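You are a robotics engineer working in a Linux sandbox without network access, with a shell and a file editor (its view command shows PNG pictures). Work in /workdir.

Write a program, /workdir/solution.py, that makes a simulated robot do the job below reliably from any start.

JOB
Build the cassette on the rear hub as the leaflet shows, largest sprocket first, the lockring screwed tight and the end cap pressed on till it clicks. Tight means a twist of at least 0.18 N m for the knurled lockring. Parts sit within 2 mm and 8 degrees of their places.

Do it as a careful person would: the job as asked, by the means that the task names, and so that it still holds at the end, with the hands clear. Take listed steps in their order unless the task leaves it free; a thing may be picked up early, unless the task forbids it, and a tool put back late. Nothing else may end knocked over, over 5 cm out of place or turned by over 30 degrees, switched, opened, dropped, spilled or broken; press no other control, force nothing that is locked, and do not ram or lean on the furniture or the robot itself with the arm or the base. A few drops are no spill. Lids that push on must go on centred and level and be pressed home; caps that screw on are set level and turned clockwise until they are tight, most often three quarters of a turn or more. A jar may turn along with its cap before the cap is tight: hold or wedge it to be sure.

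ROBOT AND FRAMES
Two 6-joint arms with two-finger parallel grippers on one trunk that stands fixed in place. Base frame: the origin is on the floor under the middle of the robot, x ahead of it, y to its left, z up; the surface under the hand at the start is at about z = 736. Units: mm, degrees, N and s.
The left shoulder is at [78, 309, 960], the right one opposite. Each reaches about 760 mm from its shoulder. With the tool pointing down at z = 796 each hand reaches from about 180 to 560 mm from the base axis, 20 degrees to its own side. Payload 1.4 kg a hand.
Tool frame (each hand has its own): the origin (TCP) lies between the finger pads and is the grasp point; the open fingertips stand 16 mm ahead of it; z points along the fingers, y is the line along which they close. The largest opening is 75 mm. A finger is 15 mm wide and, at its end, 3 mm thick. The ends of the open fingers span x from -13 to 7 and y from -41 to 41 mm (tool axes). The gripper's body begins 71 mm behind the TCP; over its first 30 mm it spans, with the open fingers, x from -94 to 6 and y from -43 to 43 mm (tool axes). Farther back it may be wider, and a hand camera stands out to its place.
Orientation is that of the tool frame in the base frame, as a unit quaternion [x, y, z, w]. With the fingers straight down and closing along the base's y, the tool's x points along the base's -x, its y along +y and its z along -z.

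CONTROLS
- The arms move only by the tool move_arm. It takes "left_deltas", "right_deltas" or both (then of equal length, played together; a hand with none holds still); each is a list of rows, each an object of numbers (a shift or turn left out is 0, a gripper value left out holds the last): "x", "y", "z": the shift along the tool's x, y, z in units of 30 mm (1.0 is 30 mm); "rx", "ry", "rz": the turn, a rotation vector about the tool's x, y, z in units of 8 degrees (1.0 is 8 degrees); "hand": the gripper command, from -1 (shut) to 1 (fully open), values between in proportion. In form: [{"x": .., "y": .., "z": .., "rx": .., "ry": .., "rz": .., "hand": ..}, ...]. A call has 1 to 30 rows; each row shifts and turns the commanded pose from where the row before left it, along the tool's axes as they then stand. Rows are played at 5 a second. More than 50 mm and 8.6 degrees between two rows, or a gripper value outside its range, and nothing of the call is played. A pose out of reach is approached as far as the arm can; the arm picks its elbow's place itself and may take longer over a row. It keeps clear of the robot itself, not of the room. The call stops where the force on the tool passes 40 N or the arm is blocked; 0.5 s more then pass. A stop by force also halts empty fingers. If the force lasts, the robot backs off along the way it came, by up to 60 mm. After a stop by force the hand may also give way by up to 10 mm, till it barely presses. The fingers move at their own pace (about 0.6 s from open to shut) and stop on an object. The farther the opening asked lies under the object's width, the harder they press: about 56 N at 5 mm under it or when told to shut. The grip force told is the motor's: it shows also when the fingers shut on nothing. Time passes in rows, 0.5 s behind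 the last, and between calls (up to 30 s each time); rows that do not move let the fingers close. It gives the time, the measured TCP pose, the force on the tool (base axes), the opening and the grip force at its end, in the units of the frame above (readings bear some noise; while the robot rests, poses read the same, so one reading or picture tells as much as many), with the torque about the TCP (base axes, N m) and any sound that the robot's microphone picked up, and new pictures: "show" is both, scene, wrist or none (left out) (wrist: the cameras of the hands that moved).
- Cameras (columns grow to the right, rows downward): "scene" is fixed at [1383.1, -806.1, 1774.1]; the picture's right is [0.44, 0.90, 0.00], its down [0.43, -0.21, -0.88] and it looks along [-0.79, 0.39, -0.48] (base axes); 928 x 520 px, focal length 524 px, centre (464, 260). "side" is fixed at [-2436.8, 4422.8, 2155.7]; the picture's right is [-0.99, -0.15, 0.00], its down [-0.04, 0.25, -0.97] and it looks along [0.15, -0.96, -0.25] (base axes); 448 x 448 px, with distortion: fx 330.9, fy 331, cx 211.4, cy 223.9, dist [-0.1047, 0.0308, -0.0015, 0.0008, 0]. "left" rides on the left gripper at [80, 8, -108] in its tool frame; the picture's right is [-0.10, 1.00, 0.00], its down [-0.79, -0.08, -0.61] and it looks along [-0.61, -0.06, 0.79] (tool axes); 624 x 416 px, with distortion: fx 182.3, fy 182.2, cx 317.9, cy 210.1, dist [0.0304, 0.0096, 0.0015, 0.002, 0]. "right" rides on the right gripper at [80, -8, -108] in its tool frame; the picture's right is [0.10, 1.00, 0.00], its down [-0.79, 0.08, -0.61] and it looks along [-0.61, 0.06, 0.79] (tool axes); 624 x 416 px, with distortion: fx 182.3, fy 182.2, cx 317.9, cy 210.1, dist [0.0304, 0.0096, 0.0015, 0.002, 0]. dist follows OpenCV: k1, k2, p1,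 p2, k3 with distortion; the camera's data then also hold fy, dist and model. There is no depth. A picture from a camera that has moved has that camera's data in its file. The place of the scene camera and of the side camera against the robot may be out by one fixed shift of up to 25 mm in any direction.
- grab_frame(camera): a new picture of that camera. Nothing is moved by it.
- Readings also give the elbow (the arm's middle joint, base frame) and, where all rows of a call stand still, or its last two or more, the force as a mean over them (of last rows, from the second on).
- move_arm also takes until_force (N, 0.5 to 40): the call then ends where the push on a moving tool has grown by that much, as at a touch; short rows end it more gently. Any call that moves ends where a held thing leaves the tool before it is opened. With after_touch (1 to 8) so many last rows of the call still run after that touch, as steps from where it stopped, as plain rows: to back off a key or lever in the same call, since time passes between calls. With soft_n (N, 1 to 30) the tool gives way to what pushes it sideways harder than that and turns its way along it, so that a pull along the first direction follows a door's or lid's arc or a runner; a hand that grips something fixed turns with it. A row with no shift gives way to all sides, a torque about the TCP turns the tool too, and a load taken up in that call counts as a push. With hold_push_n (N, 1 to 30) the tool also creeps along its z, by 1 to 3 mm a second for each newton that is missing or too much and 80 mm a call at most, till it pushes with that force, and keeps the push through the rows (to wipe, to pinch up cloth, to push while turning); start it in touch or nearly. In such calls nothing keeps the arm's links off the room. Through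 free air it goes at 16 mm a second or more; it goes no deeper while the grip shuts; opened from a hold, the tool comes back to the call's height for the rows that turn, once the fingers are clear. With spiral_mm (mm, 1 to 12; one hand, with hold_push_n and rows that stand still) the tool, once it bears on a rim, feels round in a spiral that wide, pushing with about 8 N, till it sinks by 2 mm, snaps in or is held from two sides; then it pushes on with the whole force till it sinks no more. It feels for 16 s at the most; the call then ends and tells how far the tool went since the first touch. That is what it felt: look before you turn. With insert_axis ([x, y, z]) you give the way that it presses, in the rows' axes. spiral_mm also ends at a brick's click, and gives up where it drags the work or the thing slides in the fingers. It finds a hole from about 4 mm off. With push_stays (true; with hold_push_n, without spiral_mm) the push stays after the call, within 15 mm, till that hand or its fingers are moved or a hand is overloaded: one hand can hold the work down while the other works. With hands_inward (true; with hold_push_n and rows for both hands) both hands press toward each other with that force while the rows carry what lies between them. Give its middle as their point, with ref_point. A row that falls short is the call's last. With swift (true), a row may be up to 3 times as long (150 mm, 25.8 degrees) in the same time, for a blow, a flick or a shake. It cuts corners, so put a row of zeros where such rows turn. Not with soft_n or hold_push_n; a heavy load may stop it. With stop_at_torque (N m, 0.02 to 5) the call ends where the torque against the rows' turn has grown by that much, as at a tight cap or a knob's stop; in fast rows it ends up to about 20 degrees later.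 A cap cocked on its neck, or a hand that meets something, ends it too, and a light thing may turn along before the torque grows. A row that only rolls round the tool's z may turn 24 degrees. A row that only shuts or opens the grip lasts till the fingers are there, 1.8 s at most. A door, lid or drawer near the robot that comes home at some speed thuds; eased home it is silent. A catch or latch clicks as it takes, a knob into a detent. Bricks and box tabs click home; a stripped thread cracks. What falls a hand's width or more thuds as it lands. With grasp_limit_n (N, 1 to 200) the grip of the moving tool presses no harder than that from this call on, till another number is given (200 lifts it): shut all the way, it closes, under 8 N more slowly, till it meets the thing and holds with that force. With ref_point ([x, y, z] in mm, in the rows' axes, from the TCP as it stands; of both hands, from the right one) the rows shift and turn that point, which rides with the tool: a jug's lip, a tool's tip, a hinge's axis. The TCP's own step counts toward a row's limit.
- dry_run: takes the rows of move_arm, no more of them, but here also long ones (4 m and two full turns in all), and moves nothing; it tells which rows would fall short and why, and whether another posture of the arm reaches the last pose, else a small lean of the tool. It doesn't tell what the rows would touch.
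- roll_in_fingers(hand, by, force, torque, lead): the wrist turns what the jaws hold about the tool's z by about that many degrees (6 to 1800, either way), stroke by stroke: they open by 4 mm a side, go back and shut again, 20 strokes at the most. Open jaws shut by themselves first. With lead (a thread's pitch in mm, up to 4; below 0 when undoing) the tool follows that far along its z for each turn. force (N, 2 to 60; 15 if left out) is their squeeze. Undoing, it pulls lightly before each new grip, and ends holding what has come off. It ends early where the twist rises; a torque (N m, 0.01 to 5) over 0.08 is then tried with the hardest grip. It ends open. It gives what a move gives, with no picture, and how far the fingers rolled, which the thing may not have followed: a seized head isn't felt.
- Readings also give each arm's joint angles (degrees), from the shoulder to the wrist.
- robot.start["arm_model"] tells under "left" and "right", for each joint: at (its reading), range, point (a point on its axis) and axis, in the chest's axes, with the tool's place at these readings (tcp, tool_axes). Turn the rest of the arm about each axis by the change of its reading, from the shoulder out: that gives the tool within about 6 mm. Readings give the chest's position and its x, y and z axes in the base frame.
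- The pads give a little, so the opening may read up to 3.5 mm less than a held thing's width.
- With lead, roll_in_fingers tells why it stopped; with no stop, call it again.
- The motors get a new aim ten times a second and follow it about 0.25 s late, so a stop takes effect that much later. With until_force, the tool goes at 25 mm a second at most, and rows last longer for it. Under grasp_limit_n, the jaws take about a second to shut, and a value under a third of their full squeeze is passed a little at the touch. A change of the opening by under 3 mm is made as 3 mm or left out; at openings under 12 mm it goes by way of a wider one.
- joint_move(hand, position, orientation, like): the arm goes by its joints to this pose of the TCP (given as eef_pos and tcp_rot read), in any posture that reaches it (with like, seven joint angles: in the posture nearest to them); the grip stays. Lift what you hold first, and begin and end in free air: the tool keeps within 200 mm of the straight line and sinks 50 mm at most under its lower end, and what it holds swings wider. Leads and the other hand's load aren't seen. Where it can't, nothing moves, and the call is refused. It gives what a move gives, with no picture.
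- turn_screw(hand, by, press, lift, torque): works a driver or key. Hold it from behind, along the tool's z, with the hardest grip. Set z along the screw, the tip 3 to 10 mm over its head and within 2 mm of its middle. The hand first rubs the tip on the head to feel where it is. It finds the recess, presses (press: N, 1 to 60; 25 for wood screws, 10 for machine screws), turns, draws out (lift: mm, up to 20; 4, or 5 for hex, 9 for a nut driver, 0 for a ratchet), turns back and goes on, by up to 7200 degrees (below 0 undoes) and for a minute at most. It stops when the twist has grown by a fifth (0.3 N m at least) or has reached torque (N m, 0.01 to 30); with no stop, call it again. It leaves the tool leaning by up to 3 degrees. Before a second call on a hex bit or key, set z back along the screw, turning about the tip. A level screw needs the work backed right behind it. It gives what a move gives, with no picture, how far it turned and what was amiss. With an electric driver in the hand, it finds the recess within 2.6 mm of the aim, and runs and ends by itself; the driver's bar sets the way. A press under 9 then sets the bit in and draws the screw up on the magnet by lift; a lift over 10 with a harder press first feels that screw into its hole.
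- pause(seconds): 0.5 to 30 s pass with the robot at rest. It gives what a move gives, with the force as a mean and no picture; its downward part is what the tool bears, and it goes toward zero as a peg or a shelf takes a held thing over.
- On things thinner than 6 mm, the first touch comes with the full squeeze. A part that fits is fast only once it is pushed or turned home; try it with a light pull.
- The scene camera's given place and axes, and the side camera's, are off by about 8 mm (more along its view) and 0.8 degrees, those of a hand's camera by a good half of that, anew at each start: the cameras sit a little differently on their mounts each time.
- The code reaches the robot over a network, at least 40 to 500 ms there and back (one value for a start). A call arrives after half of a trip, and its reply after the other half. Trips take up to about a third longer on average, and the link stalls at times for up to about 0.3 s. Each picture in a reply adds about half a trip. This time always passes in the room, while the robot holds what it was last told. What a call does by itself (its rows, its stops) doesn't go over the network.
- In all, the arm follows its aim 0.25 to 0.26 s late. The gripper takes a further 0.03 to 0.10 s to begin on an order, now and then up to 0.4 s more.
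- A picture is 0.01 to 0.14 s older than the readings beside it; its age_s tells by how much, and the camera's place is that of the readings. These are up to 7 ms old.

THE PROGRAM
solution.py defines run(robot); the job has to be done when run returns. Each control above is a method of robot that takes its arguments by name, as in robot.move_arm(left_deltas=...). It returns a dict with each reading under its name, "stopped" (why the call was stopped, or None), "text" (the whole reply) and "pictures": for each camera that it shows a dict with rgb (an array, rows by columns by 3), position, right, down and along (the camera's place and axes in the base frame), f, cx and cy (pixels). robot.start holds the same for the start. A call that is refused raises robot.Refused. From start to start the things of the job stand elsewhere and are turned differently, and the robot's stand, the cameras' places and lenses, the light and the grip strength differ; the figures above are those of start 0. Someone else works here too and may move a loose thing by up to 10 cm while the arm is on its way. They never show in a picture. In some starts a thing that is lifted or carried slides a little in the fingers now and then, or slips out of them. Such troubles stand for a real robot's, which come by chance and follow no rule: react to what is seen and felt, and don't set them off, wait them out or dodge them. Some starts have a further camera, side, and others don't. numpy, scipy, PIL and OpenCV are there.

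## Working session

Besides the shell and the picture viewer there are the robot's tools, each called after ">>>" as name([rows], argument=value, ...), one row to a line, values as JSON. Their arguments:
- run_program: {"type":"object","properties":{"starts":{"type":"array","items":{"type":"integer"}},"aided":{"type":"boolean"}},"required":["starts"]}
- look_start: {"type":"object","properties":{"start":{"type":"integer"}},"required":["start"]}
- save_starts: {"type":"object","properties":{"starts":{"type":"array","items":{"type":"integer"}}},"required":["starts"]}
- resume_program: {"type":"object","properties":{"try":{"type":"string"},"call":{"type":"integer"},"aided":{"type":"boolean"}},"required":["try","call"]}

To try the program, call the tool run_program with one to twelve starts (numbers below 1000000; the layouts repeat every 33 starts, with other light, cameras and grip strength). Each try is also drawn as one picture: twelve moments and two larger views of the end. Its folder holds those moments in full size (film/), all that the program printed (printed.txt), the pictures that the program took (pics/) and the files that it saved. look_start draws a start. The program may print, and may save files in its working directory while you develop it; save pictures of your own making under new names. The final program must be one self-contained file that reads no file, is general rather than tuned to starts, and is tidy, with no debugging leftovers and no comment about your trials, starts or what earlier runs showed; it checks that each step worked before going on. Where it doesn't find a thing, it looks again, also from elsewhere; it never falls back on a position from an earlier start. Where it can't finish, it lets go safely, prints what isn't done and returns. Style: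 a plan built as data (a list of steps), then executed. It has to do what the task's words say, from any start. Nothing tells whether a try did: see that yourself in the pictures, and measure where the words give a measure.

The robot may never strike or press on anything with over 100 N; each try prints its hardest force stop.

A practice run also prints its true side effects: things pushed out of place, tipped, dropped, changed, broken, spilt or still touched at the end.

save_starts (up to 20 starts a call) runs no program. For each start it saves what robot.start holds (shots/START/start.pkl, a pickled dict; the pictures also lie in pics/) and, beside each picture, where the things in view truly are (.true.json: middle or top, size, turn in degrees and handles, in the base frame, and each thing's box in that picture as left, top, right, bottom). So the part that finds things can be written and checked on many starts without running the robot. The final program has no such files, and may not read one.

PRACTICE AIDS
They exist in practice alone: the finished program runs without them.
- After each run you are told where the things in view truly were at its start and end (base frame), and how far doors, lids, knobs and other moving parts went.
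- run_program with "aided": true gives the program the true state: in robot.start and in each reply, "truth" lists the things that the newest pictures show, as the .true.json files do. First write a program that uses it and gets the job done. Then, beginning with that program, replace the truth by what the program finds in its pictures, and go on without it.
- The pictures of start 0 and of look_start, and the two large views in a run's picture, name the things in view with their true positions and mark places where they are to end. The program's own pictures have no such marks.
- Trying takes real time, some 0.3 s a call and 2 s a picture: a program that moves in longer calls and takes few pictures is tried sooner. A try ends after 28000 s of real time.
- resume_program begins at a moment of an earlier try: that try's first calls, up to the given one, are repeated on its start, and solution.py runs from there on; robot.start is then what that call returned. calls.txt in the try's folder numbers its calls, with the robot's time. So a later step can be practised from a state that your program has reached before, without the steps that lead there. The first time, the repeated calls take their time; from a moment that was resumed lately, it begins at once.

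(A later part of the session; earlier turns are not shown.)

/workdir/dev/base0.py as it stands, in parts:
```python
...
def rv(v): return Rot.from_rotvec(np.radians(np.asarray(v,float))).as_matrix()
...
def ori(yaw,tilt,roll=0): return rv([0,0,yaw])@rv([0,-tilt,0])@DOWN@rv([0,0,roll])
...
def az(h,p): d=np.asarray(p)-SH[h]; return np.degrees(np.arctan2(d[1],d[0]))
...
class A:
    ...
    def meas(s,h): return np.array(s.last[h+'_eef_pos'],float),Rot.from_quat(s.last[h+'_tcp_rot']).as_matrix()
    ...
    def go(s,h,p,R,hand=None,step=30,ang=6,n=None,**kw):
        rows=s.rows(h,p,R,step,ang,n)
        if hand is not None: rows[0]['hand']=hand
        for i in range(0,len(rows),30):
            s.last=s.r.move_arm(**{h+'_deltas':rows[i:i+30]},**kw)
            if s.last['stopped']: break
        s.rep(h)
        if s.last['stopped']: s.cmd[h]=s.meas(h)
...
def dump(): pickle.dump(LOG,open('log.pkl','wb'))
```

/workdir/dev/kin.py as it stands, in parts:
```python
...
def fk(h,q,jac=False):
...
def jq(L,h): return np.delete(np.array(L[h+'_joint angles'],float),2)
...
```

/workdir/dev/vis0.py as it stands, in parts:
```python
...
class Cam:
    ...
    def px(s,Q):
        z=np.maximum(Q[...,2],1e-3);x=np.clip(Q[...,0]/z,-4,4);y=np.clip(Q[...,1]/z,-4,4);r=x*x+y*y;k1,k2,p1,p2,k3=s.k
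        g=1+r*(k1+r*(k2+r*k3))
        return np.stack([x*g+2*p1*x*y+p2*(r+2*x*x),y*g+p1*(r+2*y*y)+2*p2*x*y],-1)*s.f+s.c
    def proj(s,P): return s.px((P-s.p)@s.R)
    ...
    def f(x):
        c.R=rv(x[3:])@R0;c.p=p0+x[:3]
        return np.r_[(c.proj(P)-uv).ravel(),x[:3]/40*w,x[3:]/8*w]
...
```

>>> run_program(starts=[5])

```text
start 5: the program ran to its end; ended at 191 s after 181 calls; force stops 0; side effects: none; picture: runs/006_start5/film.png
truly, at the start (base frame, mm): thick spacer middle [405.0, -112.0, 770.0], turned -86.0 degrees; seventeen tooth sprocket middle [474.0, 379.0, 768.0], turned -55.0 degrees; thin spacer middle [305.0, -38.0, 769.0], turned -86.0 degrees; sixteen tooth sprocket middle [283.0, 366.0, 768.0], turned -78.0 degrees; thin spacer middle [310.0, -118.0, 769.0], turned -86.0 degrees; fifteen tooth sprocket middle [385.0, 283.0, 768.0], turned -101.0 degrees; thin spacer middle [316.0, -198.0, 769.0], turned -86.0 degrees; fourteen tooth sprocket middle [295.0, 187.0, 768.0], turned -124.0 degrees; thin spacer middle [410.0, -191.0, 769.0], turned -86.0 degrees; thirteen tooth sprocket middle [486.0, 199.0, 768.0], turned -147.0 degrees; thin spacer middle [505.0, -185.0, 769.0], turned -86.0 degrees; twelve tooth sprocket middle [379.0, 373.0, 768.0], turned -170.0 degrees; thin spacer middle [500.0, -105.0, 769.0], turned -86.0 degrees; eleven tooth sprocket middle [289.0, 276.0, 768.0], turned 167.0 degrees; knurled lockring middle [400.0, -32.0, 770.0], turned 4.0 degrees; axle end cap middle [495.0, -25.0, 770.0], turned 4.0 degrees
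truly, at the end (base frame, mm): thick spacer middle [405.0, -112.0, 770.0], turned -86.0 degrees; seventeen tooth sprocket middle [474.0, 379.0, 768.0], turned -55.0 degrees; thin spacer middle [305.0, -38.0, 769.0], turned -86.0 degrees; sixteen tooth sprocket middle [283.0, 366.0, 768.0], turned -78.0 degrees; thin spacer middle [310.0, -118.0, 769.0], turned -86.0 degrees; fifteen tooth sprocket middle [385.0, 283.0, 768.0], turned -101.0 degrees; thin spacer middle [316.0, -198.0, 769.0], turned -86.0 degrees; fourteen tooth sprocket middle [295.0, 187.0, 768.0], turned -124.0 degrees; thin spacer middle [410.0, -191.0, 769.0], turned -86.0 degrees; thirteen tooth sprocket middle [486.0, 199.0, 768.0], turned -147.0 degrees; thin spacer middle [505.0, -185.0, 769.0], turned -86.0 degrees; twelve tooth sprocket middle [379.0, 373.0, 768.0], turned -170.0 degrees; thin spacer middle [500.0, -105.0, 769.0], turned -86.0 degrees; eleven tooth sprocket middle [289.0, 276.0, 768.0], turned 167.0 degrees; knurled lockring middle [400.0, -32.0, 770.0], turned 4.0 degrees; axle end cap middle [495.0, -25.0, 770.0], turned 4.0 degrees
```

```bash
cd /workdir/dev && python3 - <<'E'
from kin import *
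rec=pickle.load(open('../runs/006_start5/rec.pkl','rb'))
h='left';q0=rec[-1][1]
for j in range(6):
    r=[x for x in rec if x[0]==j]
    print(j,'cmd ',' '.join('%5.2f'%(x[1][j]-q0[j]) for x in r))
    print(j,'meas',' '.join('%5.2f'%(jq(x[2],h)[j]-q0[j]) for x in r))
    p,R,J=fk(h,q0,True); v=J[:3,j]
    print(j,'mm  ',' '.join('%5.1f'%((x[2][h+'_eef_pos']-p)@v/np.linalg.norm(v)) for x in r), 'mm/deg %.1f'%np.linalg.norm(v))
for x in rec[-5:]: print(x[2])
print(np.array([fk(h,jq(x[2],h))[0]-x[2][h+'_eef_pos'] for x in rec]).mean(0),np.array([fk(h,jq(x[2],h))[0]-x[2][h+'_eef_pos'] for x in rec]).std(0))
E
```

```text
0 cmd   0.10  0.20  0.30  0.40  0.50  0.60  0.70  0.80  0.90  1.00  1.10  1.20  1.30  1.40  1.50  1.60  1.70  1.80  1.90  2.00  2.10  2.20  2.10  2.00  1.90  1.80  1.70  1.60  1.50  1.40  1.30  1.20  1.10  1.00  0.90  0.80  0.70  0.60  0.50  0.40  0.30  0.20  0.10  0.00
0 meas  0.04  0.14  0.14  0.24  0.34  0.44  0.54  0.74  0.74  0.84  0.94  1.04  1.04  1.24  1.34  1.44  1.44  1.44  1.74  1.74  1.84  1.94  1.94  1.84  1.74  1.64  1.54  1.54  1.44  1.34  1.24  1.04  1.04  1.04  0.94  0.74  0.64  0.54  0.44  0.44  0.34  0.24  0.24  0.04
0 mm    -0.6   0.9   1.7   2.1   3.0   3.7   4.9   6.0   6.4   7.0   7.5   8.7   9.2  10.5  11.1  12.1  12.9  13.0  14.3  14.3  15.7  16.5  16.6  15.8  14.8  14.2  13.3  13.2  12.0  11.1  10.9   9.2   8.7   8.5   7.6   6.6   5.7   4.9   3.9   3.5   2.7   2.2   1.7   0.3 mm/deg 8.4
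1 cmd   0.10  0.20  0.30  0.40  0.50  0.60  0.70  0.80  0.90  1.00  1.10  1.20  1.30  1.40  1.50  1.60  1.50  1.40  1.30  1.20  1.10  1.00  0.90  0.80  0.70  0.60  0.50  0.40  0.30  0.20  0.10  0.00
1 meas  0.03  0.13  0.13  0.13  0.13  0.13  0.13  0.13  0.13  1.03  1.03  1.03  1.13  1.13  1.33  1.33  1.33  1.33  1.23  1.33  1.23  1.23  1.23  1.23  1.13  1.13  1.13  0.73  0.73  0.43  0.43  0.13
1 mm     0.5   0.8   2.0   2.3   2.2   2.8   5.7   6.8   6.0   6.5   7.1   8.2   9.9   9.6  10.8  10.9  10.9  10.0   9.7   8.4   8.4   8.4   8.4   7.6   6.2   6.4   3.9   4.7   4.8   3.4   3.0   1.0 mm/deg 8.1
2 cmd   0.10  0.20  0.30  0.40  0.50  0.60  0.70  0.80  0.90  1.00  1.10  1.20  1.30  1.40  1.50  1.60  1.50  1.40  1.30  1.20  1.10  1.00  0.90  0.80  0.70  0.60  0.50  0.40  0.30  0.20  0.10 -0.00
2 meas  0.12  0.82  1.22  0.62  0.62  0.62  1.12  1.42  1.42  1.32  1.52  1.82  1.92  1.82  1.92  2.12  1.92  1.62  1.72  1.72  1.22  1.12  0.92  0.92  0.92  0.32  0.92  0.72  0.02  0.02  0.52  0.52
2 mm     1.6   4.0   5.1   3.1   3.1   3.1   5.6   7.1   7.0   6.6   8.2   9.5  10.4  10.2  10.6  10.4   9.9   8.3   9.5  10.1   7.7   6.5   5.7   5.4   5.4   3.0   5.0   4.0   0.5   0.5   2.5   2.4 mm/deg 6.6
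3 cmd   0.15  0.30  0.45  0.60  0.75  0.90  1.05  1.20  1.35  1.50  1.65  1.80  1.65  1.50  1.35  1.20  1.05  0.90  0.75  0.60  0.45  0.30  0.15  0.00
3 meas -0.25 -0.25 -0.15 -0.15 -0.05  0.85  0.75  0.85  0.85  1.45  1.45  1.75  1.75  1.75  1.75  1.25  1.25  1.25  1.05  0.85  0.85  0.75  0.75  0.45
3 mm     1.6   0.9   3.1   3.6   3.1   3.1   3.2   4.9   5.7   5.2   5.2   6.1   6.2   6.5   5.8   6.2   6.2   5.6   4.1   4.3   4.0   2.0   2.0   2.2 mm/deg 4.3
4 cmd   0.15  0.30  0.45  0.60  0.75  0.90  1.05  1.20  1.35  1.50  1.65  1.80  1.65  1.50  1.35  1.20  1.05  0.90  0.75  0.60  0.45  0.30  0.15  0.00
4 meas  0.00  0.00  0.00  0.40  0.70  0.70  0.80  1.30  1.20  1.50  1.50  1.50  1.50  1.50  1.50  1.50  1.10  1.20  1.20  0.90  0.90  0.50  0.40  0.40
4 mm     0.2   0.2   0.2   0.3   2.4   2.1   2.6   3.0   3.6   4.5   4.4   4.4   4.2   3.2   3.7   2.8   3.2   3.3   1.9   2.3   2.3   1.7   1.6   1.1 mm/deg 2.9
5 cmd   0.20  0.40  0.60  0.80  1.00  1.20  1.40  1.60  1.80  2.00  1.80  1.60  1.40  1.20  1.00  0.80  0.60  0.40  0.20  0.00
5 meas  0.10  0.10  0.20  0.50  0.50  0.70  1.20  1.20  1.20  1.60  1.70  1.70  1.70  1.40  1.40  1.40  1.00  1.00  0.70  0.70
5 mm    -1.1  -1.1  -0.2   0.1   0.1   1.1   0.3   0.1   0.2   1.2   1.0   1.0   1.0   1.4   1.2   1.2   0.9   0.8   0.6   0.6 mm/deg 0.8
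{'time': 168.2, 'left_eef_pos': [520.6, 149.2, 1001.2], 'left_tcp_rot': [0.146, 0.955, -0.042, 0.256], 'left_ft_force': [-1.1, -0.1, 0.5], 'left_moment': [-0.03, 0.02, 0.02], 'left_finger_gap': 75.0, 'left_grip_force': 0.1, 'left_joint angles': [18.1, 30.5, 0.0, 63.4, 56.1, 90.1, 0.7], 'left_elbow': [206.0, 252.0, 1187.8], "left joints allow a turn about the tool's z of": [120.0, -120.0]}
{'time': 173.8, 'left_eef_pos': [520.6, 149.2, 1001.2], 'left_tcp_rot': [0.146, 0.955, -0.042, 0.256], 'left_ft_force': [-1.2, 0.2, -0.9], 'left_mean force': [-1.16, 0.3, -0.2], 'left_moment': [-0.07, 0.02, 0.05], 'left_finger_gap': 75.0, 'left_grip_force': 0.1, 'left_joint angles': [18.1, 30.5, 0.0, 63.4, 56.1, 90.1, 0.7], 'left_elbow': [206.0, 252.0, 1187.8]}
{'time': 179.5, 'left_eef_pos': [520.6, 149.2, 1001.2], 'left_tcp_rot': [0.146, 0.955, -0.042, 0.256], 'left_ft_force': [-1.1, 0.0, -0.6], 'left_mean force': [-1.18, 0.52, -0.16], 'left_moment': [-0.02, -0.01, 0.03], 'left_finger_gap': 75.0, 'left_grip_force': 0.0, 'left_joint angles': [18.1, 30.5, 0.0, 63.4, 56.1, 90.1, 0.7], 'left_elbow': [206.0, 252.0, 1187.8]}
{'time': 185.2, 'left_eef_pos': [520.6, 149.2, 1001.2], 'left_tcp_rot': [0.146, 0.955, -0.042, 0.256], 'left_ft_force': [-0.7, 0.2, -0.5], 'left_mean force': [-1.18, 0.37, -0.01], 'left_moment': [0.0, -0.04, 0.03], 'left_finger_gap': 75.0, 'left_grip_force': 0.2, 'left_joint angles': [18.1, 30.5, 0.0, 63.4, 56.1, 90.1, 0.7], 'left_elbow': [206.0, 252.0, 1187.8]}
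{'time': 191.0, 'left_eef_pos': [520.6, 149.2, 1001.2], 'left_tcp_rot': [0.146, 0.955, -0.042, 0.256], 'left_ft_force': [0.1, 0.7, -0.1], 'left_mean force': [-1.22, 0.3, -0.16], 'left_moment': [-0.03, -0.03, 0.06], 'left_finger_gap': 75.0, 'left_grip_force': 0.0, 'left_joint angles': [18.1, 30.5, 0.0, 63.4, 56.1, 90.1, 0.7], 'left_elbow': [206.0, 252.0, 1187.8]}
[ 0.01 -0.01  0.02] [0.2  0.28 0.32]
```

```bash
cd /workdir/dev && python3 - <<'E'
from kin import *
rec=pickle.load(open('../runs/006_start5/rec.pkl','rb'))
h='left';q0=rec[-1][1]; Z=rv([0,0,az(h,[520,150,0])])
E=np.array([Z.T@(x[2][h+'_eef_pos']-fk(h,x[1])[0]) for x in rec]); Q=np.array([jq(x[2],h)-x[1] for x in rec]); T=np.diff([0]+[x[2]['time'] for x in rec])
F=np.array([Z.T@x[2][h+'_ft_force'] for x in rec])
im=np.full((900,1810,3),255,np.uint8)
cols=[(0,0,255),(0,160,0),(255,0,0),(0,160,200),(200,0,200),(0,0,0)]
for A_,y0,sc in ((E,150,50),(Q,450,120),(F,750,20)):
    for k in (-1,0,1): cv2.line(im,(0,y0+k*sc),(1810,y0+k*sc),(200,200,200))
    for j in range(A_.shape[1]):
        cv2.polylines(im,[np.c_[np.arange(len(A_))*10,y0-A_[:,j]*sc].astype(np.int32)],False,cols[j],1,cv2.LINE_AA)
cv2.imwrite('../v/a.png',im)
print(E.std(0),T.round(1)[:60])
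E
```

```text
[0.8  0.67 1.17] [3.2 1.  1.  0.9 1.  0.9 1.  0.9 0.9 0.9 0.9 0.9 1.  0.9 1.  0.9 0.9 0.9 0.9 0.9 1.  0.9 0.9 0.9 1.  0.9 1.1 0.9 1.  0.9 1.  0.9 0.9 0.9 0.9 1.  1.  0.9 0.9 0.9 1.  1.1 0.9 0.9 1.  0.9 1.  0.9 0.9
 0.9 1.  1.1 0.9 0.9 0.9 1.  1.1 0.9 1.  0.9]
```

View /workdir/v/a.png

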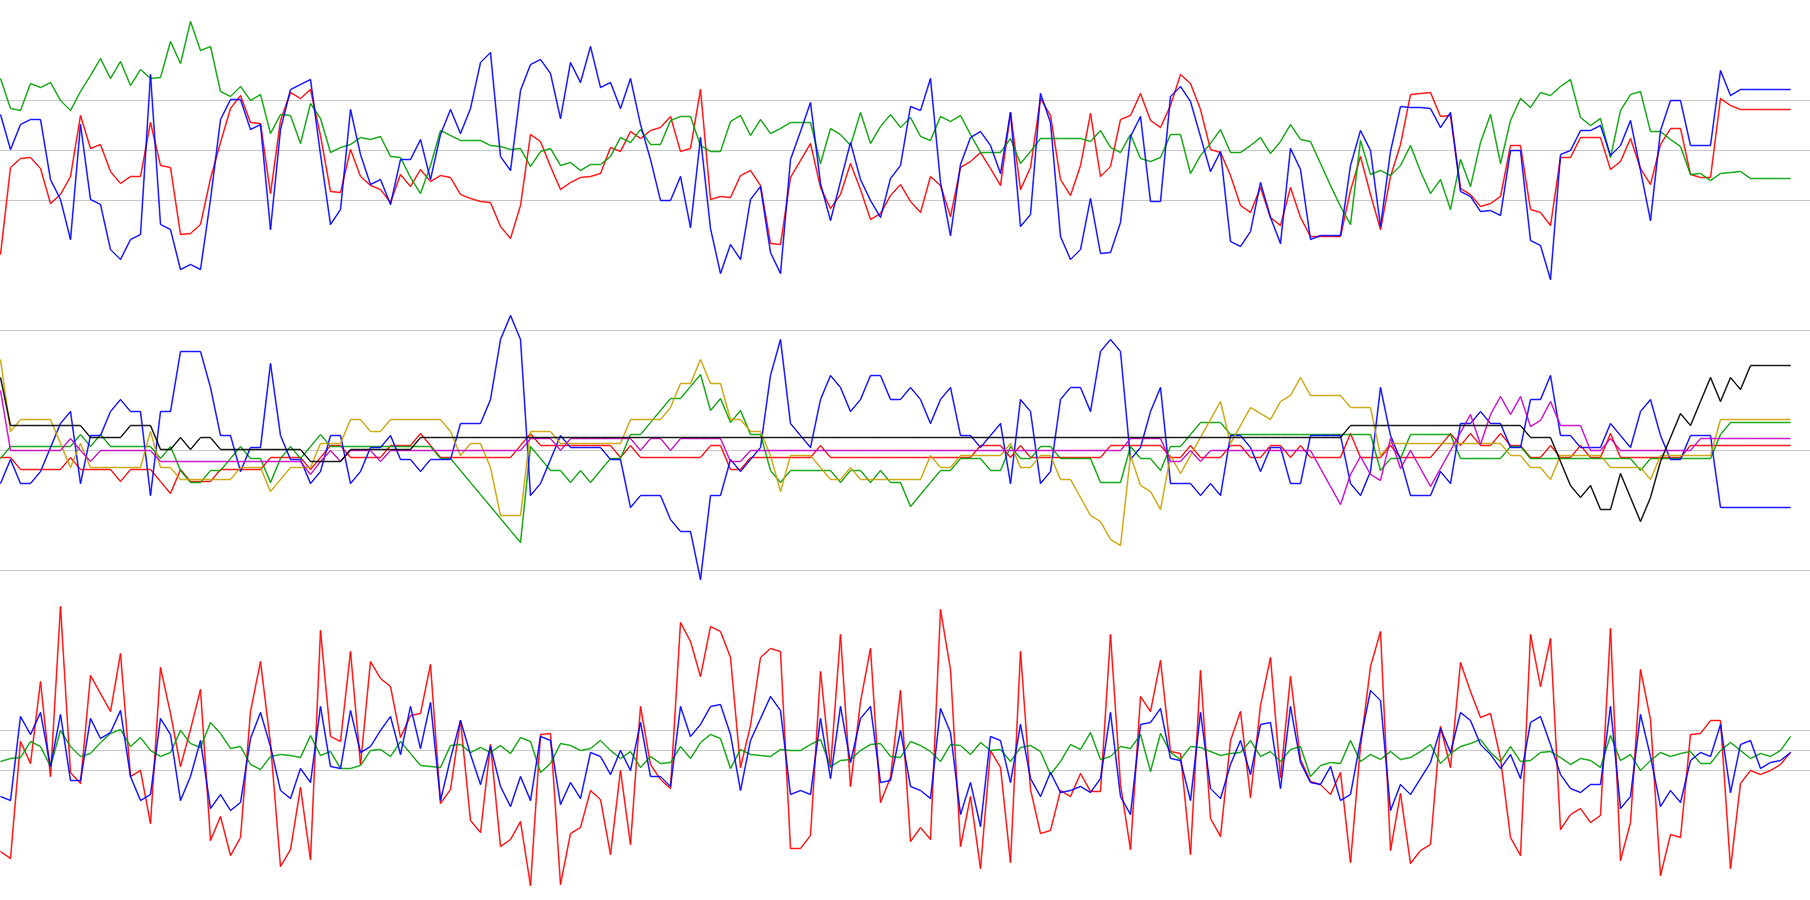

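```bash
cd /workdir && cat > solution.py <<'E'
import sys; sys.path.insert(0,'/workdir/dev')
from kin import *
def run(robot):
    a=A(robot); a.rep=lambda *x:None; rec=[]
    h='left'; rng=np.random.default_rng(0)
    p=np.array([520,200,960.]); R=ori(az(h,p),30); Z=rv([0,0,az(h,p)])
    a.go(h,p,R)
    def st(tag,d,n=1,zeros=0,**kw):
        rows=a.rows(h,a.cmd[h][0]+Z@np.asarray(d,float),a.cmd[h][1],n=n)+[{'x':0.}]*zeros
        a.last=robot.move_arm(left_deltas=rows,**kw)
        rec.append((tag,Z.T@(a.cmd[h][0]-p),Z.T@(a.meas(h)[0]-p),a.last['time'],a.last['stopped'],jq(a.last,h)))
    def ps(tag):
        a.last=robot.pause(seconds=.5); rec.append((tag,Z.T@(a.cmd[h][0]-p),Z.T@(a.meas(h)[0]-p),a.last['time'],a.last['stopped'],jq(a.last,h)))
    for i in range(5): st('zero',[0,0,0])
    for i in range(12): st('0.002',[0,0,0.002*(-1)**i])
    for i in range(12): st('0.03',[0,0,0.03*(-1)**i])
    for i in range(12): st('0.2',[0,0,0.2*(-1)**i])
    for i in range(12): st('x.15',[.15,0,0])
    for i in range(12): st('x-.15n8',[-.15,0,0],n=8)
    for i in range(12): st('r+pause',rng.normal(0,.5,3)); ps('r+pause')
    for i in range(15): st('r+z6',rng.normal(0,.5,3),zeros=6)
    for i in range(15): st('rn8',rng.normal(0,.5,3),n=8)
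    for i in range(15): st('rswift',rng.normal(0,.5,3),swift=True)
    for i in range(15): st('runtil',rng.normal(0,.5,3),until_force=30)
    for i in range(15): st('rsoft',rng.normal(0,.5,3),soft_n=25)
    for i in range(16): st('updown4',[0,0,4*(-1)**i],n=2)
    for i in range(16): st('updown4slow',[0,0,4*(-1)**i],n=12)
    pickle.dump(rec,open('rec.pkl','wb'))
E
cat > dev/pl.py <<'E'
import sys
from kin import *
ims=[]
for d in sys.argv[1:]:
    rec=pickle.load(open(f'../runs/{d}/rec.pkl','rb')); dx=1800/len(rec)
    im=np.full((450,1810,3),255,np.uint8); cols=[(0,0,255),(0,160,0),(255,0,0)]
    E=np.array([r[2]-r[1] for r in rec])
    for k in range(-3,4): cv2.line(im,(0,225+k*60),(1810,225+k*60),(200,200,200) if k else (0,0,0))
    for j in range(3): cv2.polylines(im,[np.c_[np.arange(len(E))*dx,225-E[:,j]*60].astype(np.int32)],False,cols[j],1,cv2.LINE_AA)
    for i,r in enumerate(rec):
        if i==0 or r[0]!=rec[i-1][0]:
            cv2.line(im,(int(i*dx),0),(int(i*dx),450),(150,150,150)); cv2.putText(im,r[0],(int(i*dx)+2,14),0,.45,(0,0,0))
            m=np.array([x[0]==r[0] for x in rec]); print(r[0],E[m].mean(0),E[m].std(0),round(rec[i+1][3]-r[3],1),set(x[4] for x in rec if x[0]==r[0]))
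    ims.append(im)
cv2.imwrite('../v/a.png',np.vstack(ims))
E
```

```text
(no output)
```

>>> run_program(starts=[4])

```text
start 4: the program ran to its end; ended at 309 s after 197 calls; force stops 0; side effects: none; picture: runs/007_start4/film.png
truly, at the start (base frame, mm): thick spacer middle [475.0, -271.0, 766.0], turned -96.0 degrees; seventeen tooth sprocket middle [627.0, 201.0, 765.0], turned -65.0 degrees; thin spacer middle [389.0, -182.0, 765.0], turned -96.0 degrees; sixteen tooth sprocket middle [436.0, 220.0, 765.0], turned -88.0 degrees; thin spacer middle [381.0, -261.0, 765.0], turned -96.0 degrees; fifteen tooth sprocket middle [522.0, 121.0, 765.0], turned -111.0 degrees; thin spacer middle [372.0, -341.0, 765.0], turned -96.0 degrees; fourteen tooth sprocket middle [417.0, 41.0, 765.0], turned -134.0 degrees; thin spacer middle [467.0, -351.0, 765.0], turned -96.0 degrees; thirteen tooth sprocket middle [608.0, 21.0, 765.0], turned -157.0 degrees; thin spacer middle [561.0, -361.0, 765.0], turned -96.0 degrees; twelve tooth sprocket middle [532.0, 210.0, 765.0], turned -180.0 degrees; thin spacer middle [570.0, -281.0, 765.0], turned -96.0 degrees; eleven tooth sprocket middle [427.0, 131.0, 765.0], turned 157.0 degrees; knurled lockring middle [484.0, -192.0, 766.0], turned -6.0 degrees; axle end cap middle [578.0, -202.0, 767.0], turned -6.0 degrees
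truly, at the end (base frame, mm): thick spacer middle [475.0, -271.0, 766.0], turned -96.0 degrees; seventeen tooth sprocket middle [627.0, 201.0, 765.0], turned -65.0 degrees; thin spacer middle [389.0, -182.0, 765.0], turned -96.0 degrees; sixteen tooth sprocket middle [436.0, 220.0, 765.0], turned -88.0 degrees; thin spacer middle [381.0, -261.0, 765.0], turned -96.0 degrees; fifteen tooth sprocket middle [522.0, 121.0, 765.0], turned -111.0 degrees; thin spacer middle [372.0, -341.0, 765.0], turned -96.0 degrees; fourteen tooth sprocket middle [417.0, 41.0, 765.0], turned -134.0 degrees; thin spacer middle [467.0, -351.0, 765.0], turned -96.0 degrees; thirteen tooth sprocket middle [608.0, 21.0, 765.0], turned -157.0 degrees; thin spacer middle [561.0, -361.0, 765.0], turned -96.0 degrees; twelve tooth sprocket middle [532.0, 210.0, 765.0], turned -180.0 degrees; thin spacer middle [570.0, -281.0, 765.0], turned -96.0 degrees; eleven tooth sprocket middle [427.0, 131.0, 765.0], turned 157.0 degrees; knurled lockring middle [484.0, -192.0, 766.0], turned -6.0 degrees; axle end cap middle [578.0, -202.0, 767.0], turned -6.0 degrees
```

```bash
cd /workdir/dev && python3 pl.py 007_start4
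```

```text
zero [-2.6  -0.77  2.2 ] [0. 0. 0.] 1.2 {None}
0.002 [-2.6  -0.77  2.2 ] [0. 0. 0.] 1.0 {None}
0.03 [-2.6  -0.77  2.19] [0.   0.   0.01] 1.0 {None}
0.2 [-2.05 -0.74  0.58] [0.24 0.32 0.76] 1.2 {None}
x.15 [-1.81 -1.03  0.37] [0.21 0.41 0.12] 1.1 {None}
x-.15n8 [-0.81 -1.02  0.5 ] [0.52 0.   0.  ] 2.5 {None}
r+pause [ 1.12 -0.75 -0.72] [0.54 0.29 0.8 ] 1.3 {None}
r+z6 [ 2.37 -0.9  -0.52] [0.71 0.23 0.87] 2.3 {None}
rn8 [ 1.59 -0.39  0.02] [0.88 0.64 1.1 ] 2.5 {None}
rswift [ 0.46  0.83 -0.27] [0.42 0.4  0.57] 1.1 {None}
runtil [0.78 0.99 1.41] [0.46 0.42 0.35] 1.0 {None}
rsoft [0.82 0.65 0.7 ] [0.37 0.26 0.85] 1.2 {None}
updown4 [1.77 0.51 0.29] [0.97 0.42 0.64] 1.3 {None}
updown4slow [2.05 0.65 0.96] [0.94 0.27 0.58] 3.3 {None}
```

View /workdir/v/a.png

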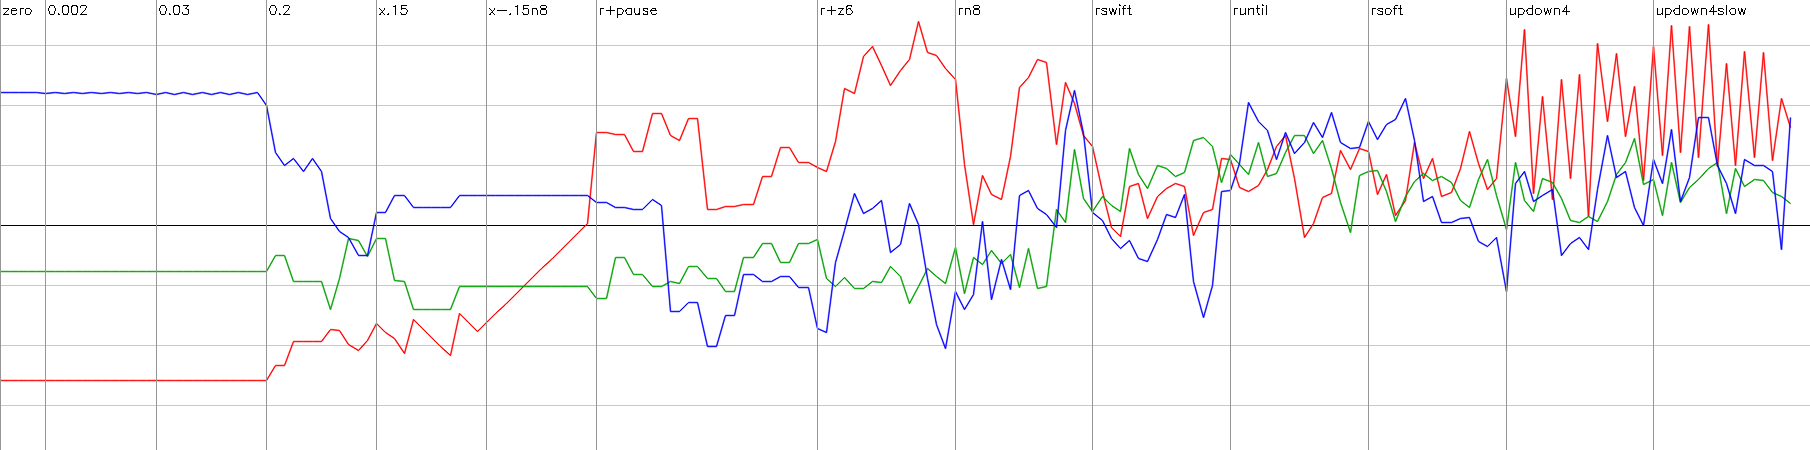

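```bash
cd /workdir/dev && cat > vis1.py <<'E'
from vis0 import *
def prep(c):
    if not hasattr(c,'im'): c.im=cv2.GaussianBlur(c.rgb.astype(np.float32),(0,0),.6)
    return c.im
def measure(c,P,T,reach,K=4,warm=None):
    """edge candidates along each point's normal: offsets (n,K), weights (n,K)"""
    uv=c.proj(P); t=c.proj(P+.2*T)-uv; t/=np.linalg.norm(t,axis=1,keepdims=True)+1e-9; n=np.c_[t[:,1],-t[:,0]]
    s=np.arange(-reach-1,reach+1.01,.5); im=prep(c); prof=0
    for k in (-.8,0,.8):
        g=(uv[:,None]+n[:,None]*s[None,:,None]+k*t[:,None]).astype(np.float32)
        prof=prof+cv2.remap(im,g[...,0],g[...,1],cv2.INTER_CUBIC,borderMode=cv2.BORDER_REPLICATE)/3
    d=prof[:,2:]-prof[:,:-2]; l=d.mean(2); g=np.sqrt(l*l+1.5*((d-l[...,None])**2).sum(2))
    a,b,e=g[:,:-2],g[:,1:-1],g[:,2:]; pk=(b>a)&(b>=e)
    off=s[2:-2]+.25*(a-e)/np.minimum(a-2*b+e,-1e-6)
    w=np.where(pk,b,0); i=np.argsort(-w,1)[:,:K]; w=np.take_along_axis(w,i,1); off=np.take_along_axis(off,i,1)
    w=np.clip((w-2)/10,0,1)*w/(w[:,:1]+1e-6)
    return uv,n,np.where(w>0,off,99),w
def assign(off,w,cur,sig):
    l=w*np.exp(-.5*((off-cur[:,None])/sig)**2); r=l/(l.sum(1,keepdims=True)+.15); W=r.sum(1)
    return (r*off).sum(1)/(W+1e-9),W
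def inside(c,P,m=6):
    Q=(P-c.p)@c.R; uv=c.px(Q); return (Q[:,2]>20)&(uv[:,0]>m)&(uv[:,0]<623-m)&(uv[:,1]>m)&(uv[:,1]<415-m)
def line(a,b,n):
    a=np.asarray(a,float);b=np.asarray(b,float);u=(np.arange(n)+.5)/n
    return a+(b-a)*u[:,None],np.tile((b-a)/np.linalg.norm(b-a),(n,1))
def cat(L): return [np.concatenate(x) for x in zip(*L)]
def ray(c,uv):
    K=np.array([[c.f[0],0,c.c[0]],[0,c.f[1],c.c[1]],[0,0,1]])
    x=cv2.undistortPointsIter(np.array(uv,float).reshape(-1,1,2),K,np.array(c.k),None,None,(3,50,1e-9))[:,0]
    return np.c_[x,np.ones(len(x))]@c.R.T
def totool(c,read,h):
    R=Rot.from_quat(read[h+'_tcp_rot']).as_matrix(); c.R=R.T@c.R; c.p=R.T@(c.p-read[h+'_eef_pos']); return c
def draw(c,sets,sc=3,crop=(0,0,624,416),g=.7):
    im=c.rgb[::-1,::-1,::-1][crop[1]:crop[3],crop[0]:crop[2]]
    im=cv2.resize(im,None,fx=sc,fy=sc,interpolation=cv2.INTER_CUBIC); im=(255*(im/255.)**g).astype(np.uint8)
    for uv,col in sets:
        for u in ((np.array([623,415])-uv-crop[:2]+.5)*sc-.5):
            if np.abs(u).max()<5000: cv2.circle(im,(int(u[0]*8),int(u[1]*8)),7,col,-1,cv2.LINE_AA,3)
    return im
E
cat > t2.py <<'E'
from vis1 import *
L=pickle.load(open('../runs/005_start31/log.pkl','rb'))
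c=totool(Cam(L[44]['pic']),L[44]['read'],'right')
U=lambda pts:np.array([623,415])-((np.array(pts)+.5)/3-.5+[170,90])
d=ray(c,U([(274,397),(560,419)]))
t=2*38.7/abs(d[0,1]/d[0,2]-d[1,1]/d[1,2]); tips=c.p+d/d[:,2:]*t; print(tips,c.p)
c.p=c.p-tips.mean(0)+[5,0,16]; print(c.p)
for pts in ([(46,131),(62,170),(75,187),(147,257),(200,320),(225,350),(268,394)],[(850,130),(800,205),(775,240),(700,292),(610,365),(566,416)]):
    d=ray(c,U(pts)); print((c.p+d*((5.5-c.p[0])/d[:,:1])).round(1).tolist())
for s,pts in ((1,[(280,392),(288,370),(291,330),(289,200),(287,72)]),(-1,[(555,412),(553,380),(557,330),(570,260),(587,158)])):
    d=ray(c,U(pts)); print((c.p+d*((s*38.5-c.p[1])/d[:,1:2])).round(1).tolist())
E
python3 t2.py
```

```text
[[  2.96  35.71  19.2 ]
 [  2.5  -41.69  19.2 ]] [  79.99   -8.81 -107.78]
[  82.26   -5.81 -110.98]
[[5.5, 60.3, -60.9], [5.5, 61.6, -53.7], [5.5, 61.0, -50.3], [5.5, 54.4, -34.3], [5.5, 49.5, -15.4], [5.5, 46.7, -4.5], [5.5, 39.9, 14.3]]
[[5.5, -59.8, -67.8], [5.5, -60.2, -55.3], [5.5, -60.2, -48.2], [5.5, -53.6, -35.0], [5.5, -44.1, -10.2], [5.5, -39.6, 13.1]]
[[1.6, 38.5, 19.0], [-7.1, 38.5, 20.5], [-16.4, 38.5, 13.3], [-37.3, 38.5, -17.1], [-55.5, 38.5, -42.5]]
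[[0.3, -38.5, 19.9], [-10.1, -38.5, 19.3], [-21.4, -38.5, 10.4], [-30.1, -38.5, -8.6], [-43.1, -38.5, -30.9]]
```

```bash
cd /workdir/dev && cat > calf.py <<'E'
from vis1 import *
import scipy.sparse as sp
V0=np.array([[5.5,23,-49],[5.5,16.5,-34],[5.5,9.5,-12],[5.5,6,0],[5.5,2.3,14],[5,0.3,15.5],[-7,.3,17],[-18,.6,11],[-30,1.5,-7],[-42,2,-27]],float)
SEG=[(0,1,8),(1,2,10),(2,3,5),(3,4,6),(4,5,2),(5,6,4),(6,7,5),(7,8,8),(8,9,8)]
def model(V,gap):
    out=[]
    for s in (1,-1):
        W=V*[1,s,1]+[0,s*gap/2,0]
        out+=[line(W[a],W[b],n) for a,b,n in SEG]
    return cat(out)
views=[]
for s in range(33):
    d=pickle.load(open(f'../shots/{s}/start.pkl','rb'))
    for k,h in enumerate(('left','right')): views.append((2*s+k,totool(Cam(d['pictures'][h]),d,h),75.))
for s in (31,27):
    for e in pickle.load(open(f'../runs/005_start{s}/log.pkl','rb')):
        h=e['cam']
        if e['tag']=='fing' and e['read'][h+'_finger_gap']>15: views.append((2*s+(h=='right'),totool(Cam(e['pic']),e['read'],h),e['read'][h+'_finger_gap']))
nom=[(np.mean([v[1].p for v in views if v[0]%2==k],0),Rot.from_matrix([v[1].R for v in views if v[0]%2==k]).mean().as_matrix()) for k in (0,1)]
print([(p,Rot.from_matrix(R).as_quat().round(5).tolist()) for p,R in nom])
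X=np.zeros((66,6));V=V0.copy()
def setc(c,i,x): c.p=nom[i%2][0]+x[:3]; c.R=rv(x[3:])@nom[i%2][1]
# coarse search on gradient
for i,c,gap in views[:66]:
    P,T=model(V,gap); setc(c,i,X[i]); uv,n,off,w=measure(c,P,T,18,6); best=(0,)
    J=np.stack([((c.proj(P-e)-uv)*n).sum(1) for e in np.eye(3)],1)
    G=np.stack(np.meshgrid(*[np.arange(-9,9.1,1.)]*3),-1).reshape(-1,3)
    sc=(w[None]*np.exp(-.5*((off[None]-(G@J.T)[...,None])/1.5)**2)).max(2).sum(1)
    X[i,:3]=G[sc.argmax()]
for it in range(10):
    sig=max(.5,2.5*.7**it); H=np.zeros((30+396,)*2);b=np.zeros(426);rs=[]
    for i,c,gap in views:
        P,T=model(V,gap); setc(c,i,X[i]); uv,n,off,w=measure(c,P,T,5); r,W=assign(off,w,np.zeros(len(P)),sig)
        J=[((c.proj(model(V+.01*e.reshape(10,3),gap)[0])-uv)*n).sum(1)/.01 for e in np.eye(30)]
        for e in np.eye(6): setc(c,i,X[i]+.01*e); J.append(((c.proj(P)-uv)*n).sum(1)/.01)
        J=np.array(J).T; idx=np.r_[np.arange(30),30+6*i+np.arange(6)]
        H[np.ix_(idx,idx)]+=J.T@(J*W[:,None])/.25; b[idx]+=J.T@(W*r)/.25; rs.append((np.sqrt((W*r*r).sum()/W.sum()),W.mean()))
    pw=np.r_[np.full(30,1/4.**2),np.tile([1/2.5**2]*3+[1/.3**2]*3,66)]
    damp=np.r_[np.full(30,2.),np.zeros(396)]
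    d=np.linalg.solve(H+np.diag(pw+damp),b-pw*np.r_[(V-V0).ravel(),X.ravel()]); V+=d[:30].reshape(10,3); X+=d[30:].reshape(66,6)
    print(it,np.mean(rs,0),np.min(rs,0))
print(V.round(1).tolist()); print(X.mean(0),X.std(0),np.abs(X).max(0)); print(X[62:64],X[54:56])
ims=[]
for i,c,gap in [views[k] for k in (14,3,70,72)]:
    setc(c,i,X[i]); ims.append(draw(c,[(c.proj(model(V,gap)[0]),(0,0,255))],3,(150,100,460,250)))
cv2.imwrite('../v/a.png',np.vstack([np.hstack(ims[:2]),np.hstack(ims[2:])]))
E
time python3 calf.py
```

```text
[(array([  80.92,    8.07, -107.5 ]), [-0.21737, -0.23942, 0.70099, 0.63564]), (array([  79.65,   -8.54, -108.24]), [-0.23957, -0.2173, 0.63577, 0.70085])]
0 [0.92 0.86] [0.65 0.69]
1 [0.41 0.86] [0.28 0.64]
2 [0.3  0.85] [0.17 0.6 ]
3 [0.24 0.85] [0.14 0.56]
4 [0.21 0.84] [0.12 0.53]
5 [0.19 0.83] [0.11 0.52]
6 [0.19 0.83] [0.11 0.52]
7 [0.19 0.83] [0.11 0.52]
8 [0.19 0.83] [0.11 0.52]
9 [0.19 0.83] [0.11 0.52]
[[7.1, 22.7, -49.1], [7.1, 16.4, -34.0], [7.1, 7.5, -12.9], [6.9, 5.5, -1.1], [7.0, 2.6, 14.2], [6.4, 0.3, 14.7], [-4.0, 0.1, 14.5], [-16.5, 0.1, 0.9], [-25.6, 0.7, -9.4], [-41.9, 1.8, -27.3]]
[-0.11  0.41  0.16 -0.07  0.   -0.04] [3.89 2.84 4.29 0.19 0.26 0.18] [ 9.03  7.44 12.46  0.59  0.65  0.58]
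[[-1.73 -0.22 -1.95 -0.35 -0.08 -0.32]
 [ 6.35  2.63 -5.54 -0.11 -0.31  0.08]] [[-4.93 -2.43 -2.19 -0.39 -0.01 -0.15]
 [ 1.92 -1.41  3.98 -0.25 -0.11  0.58]]
real	0m12.077s
user	0m15.996s
sys	0m0.766s
```

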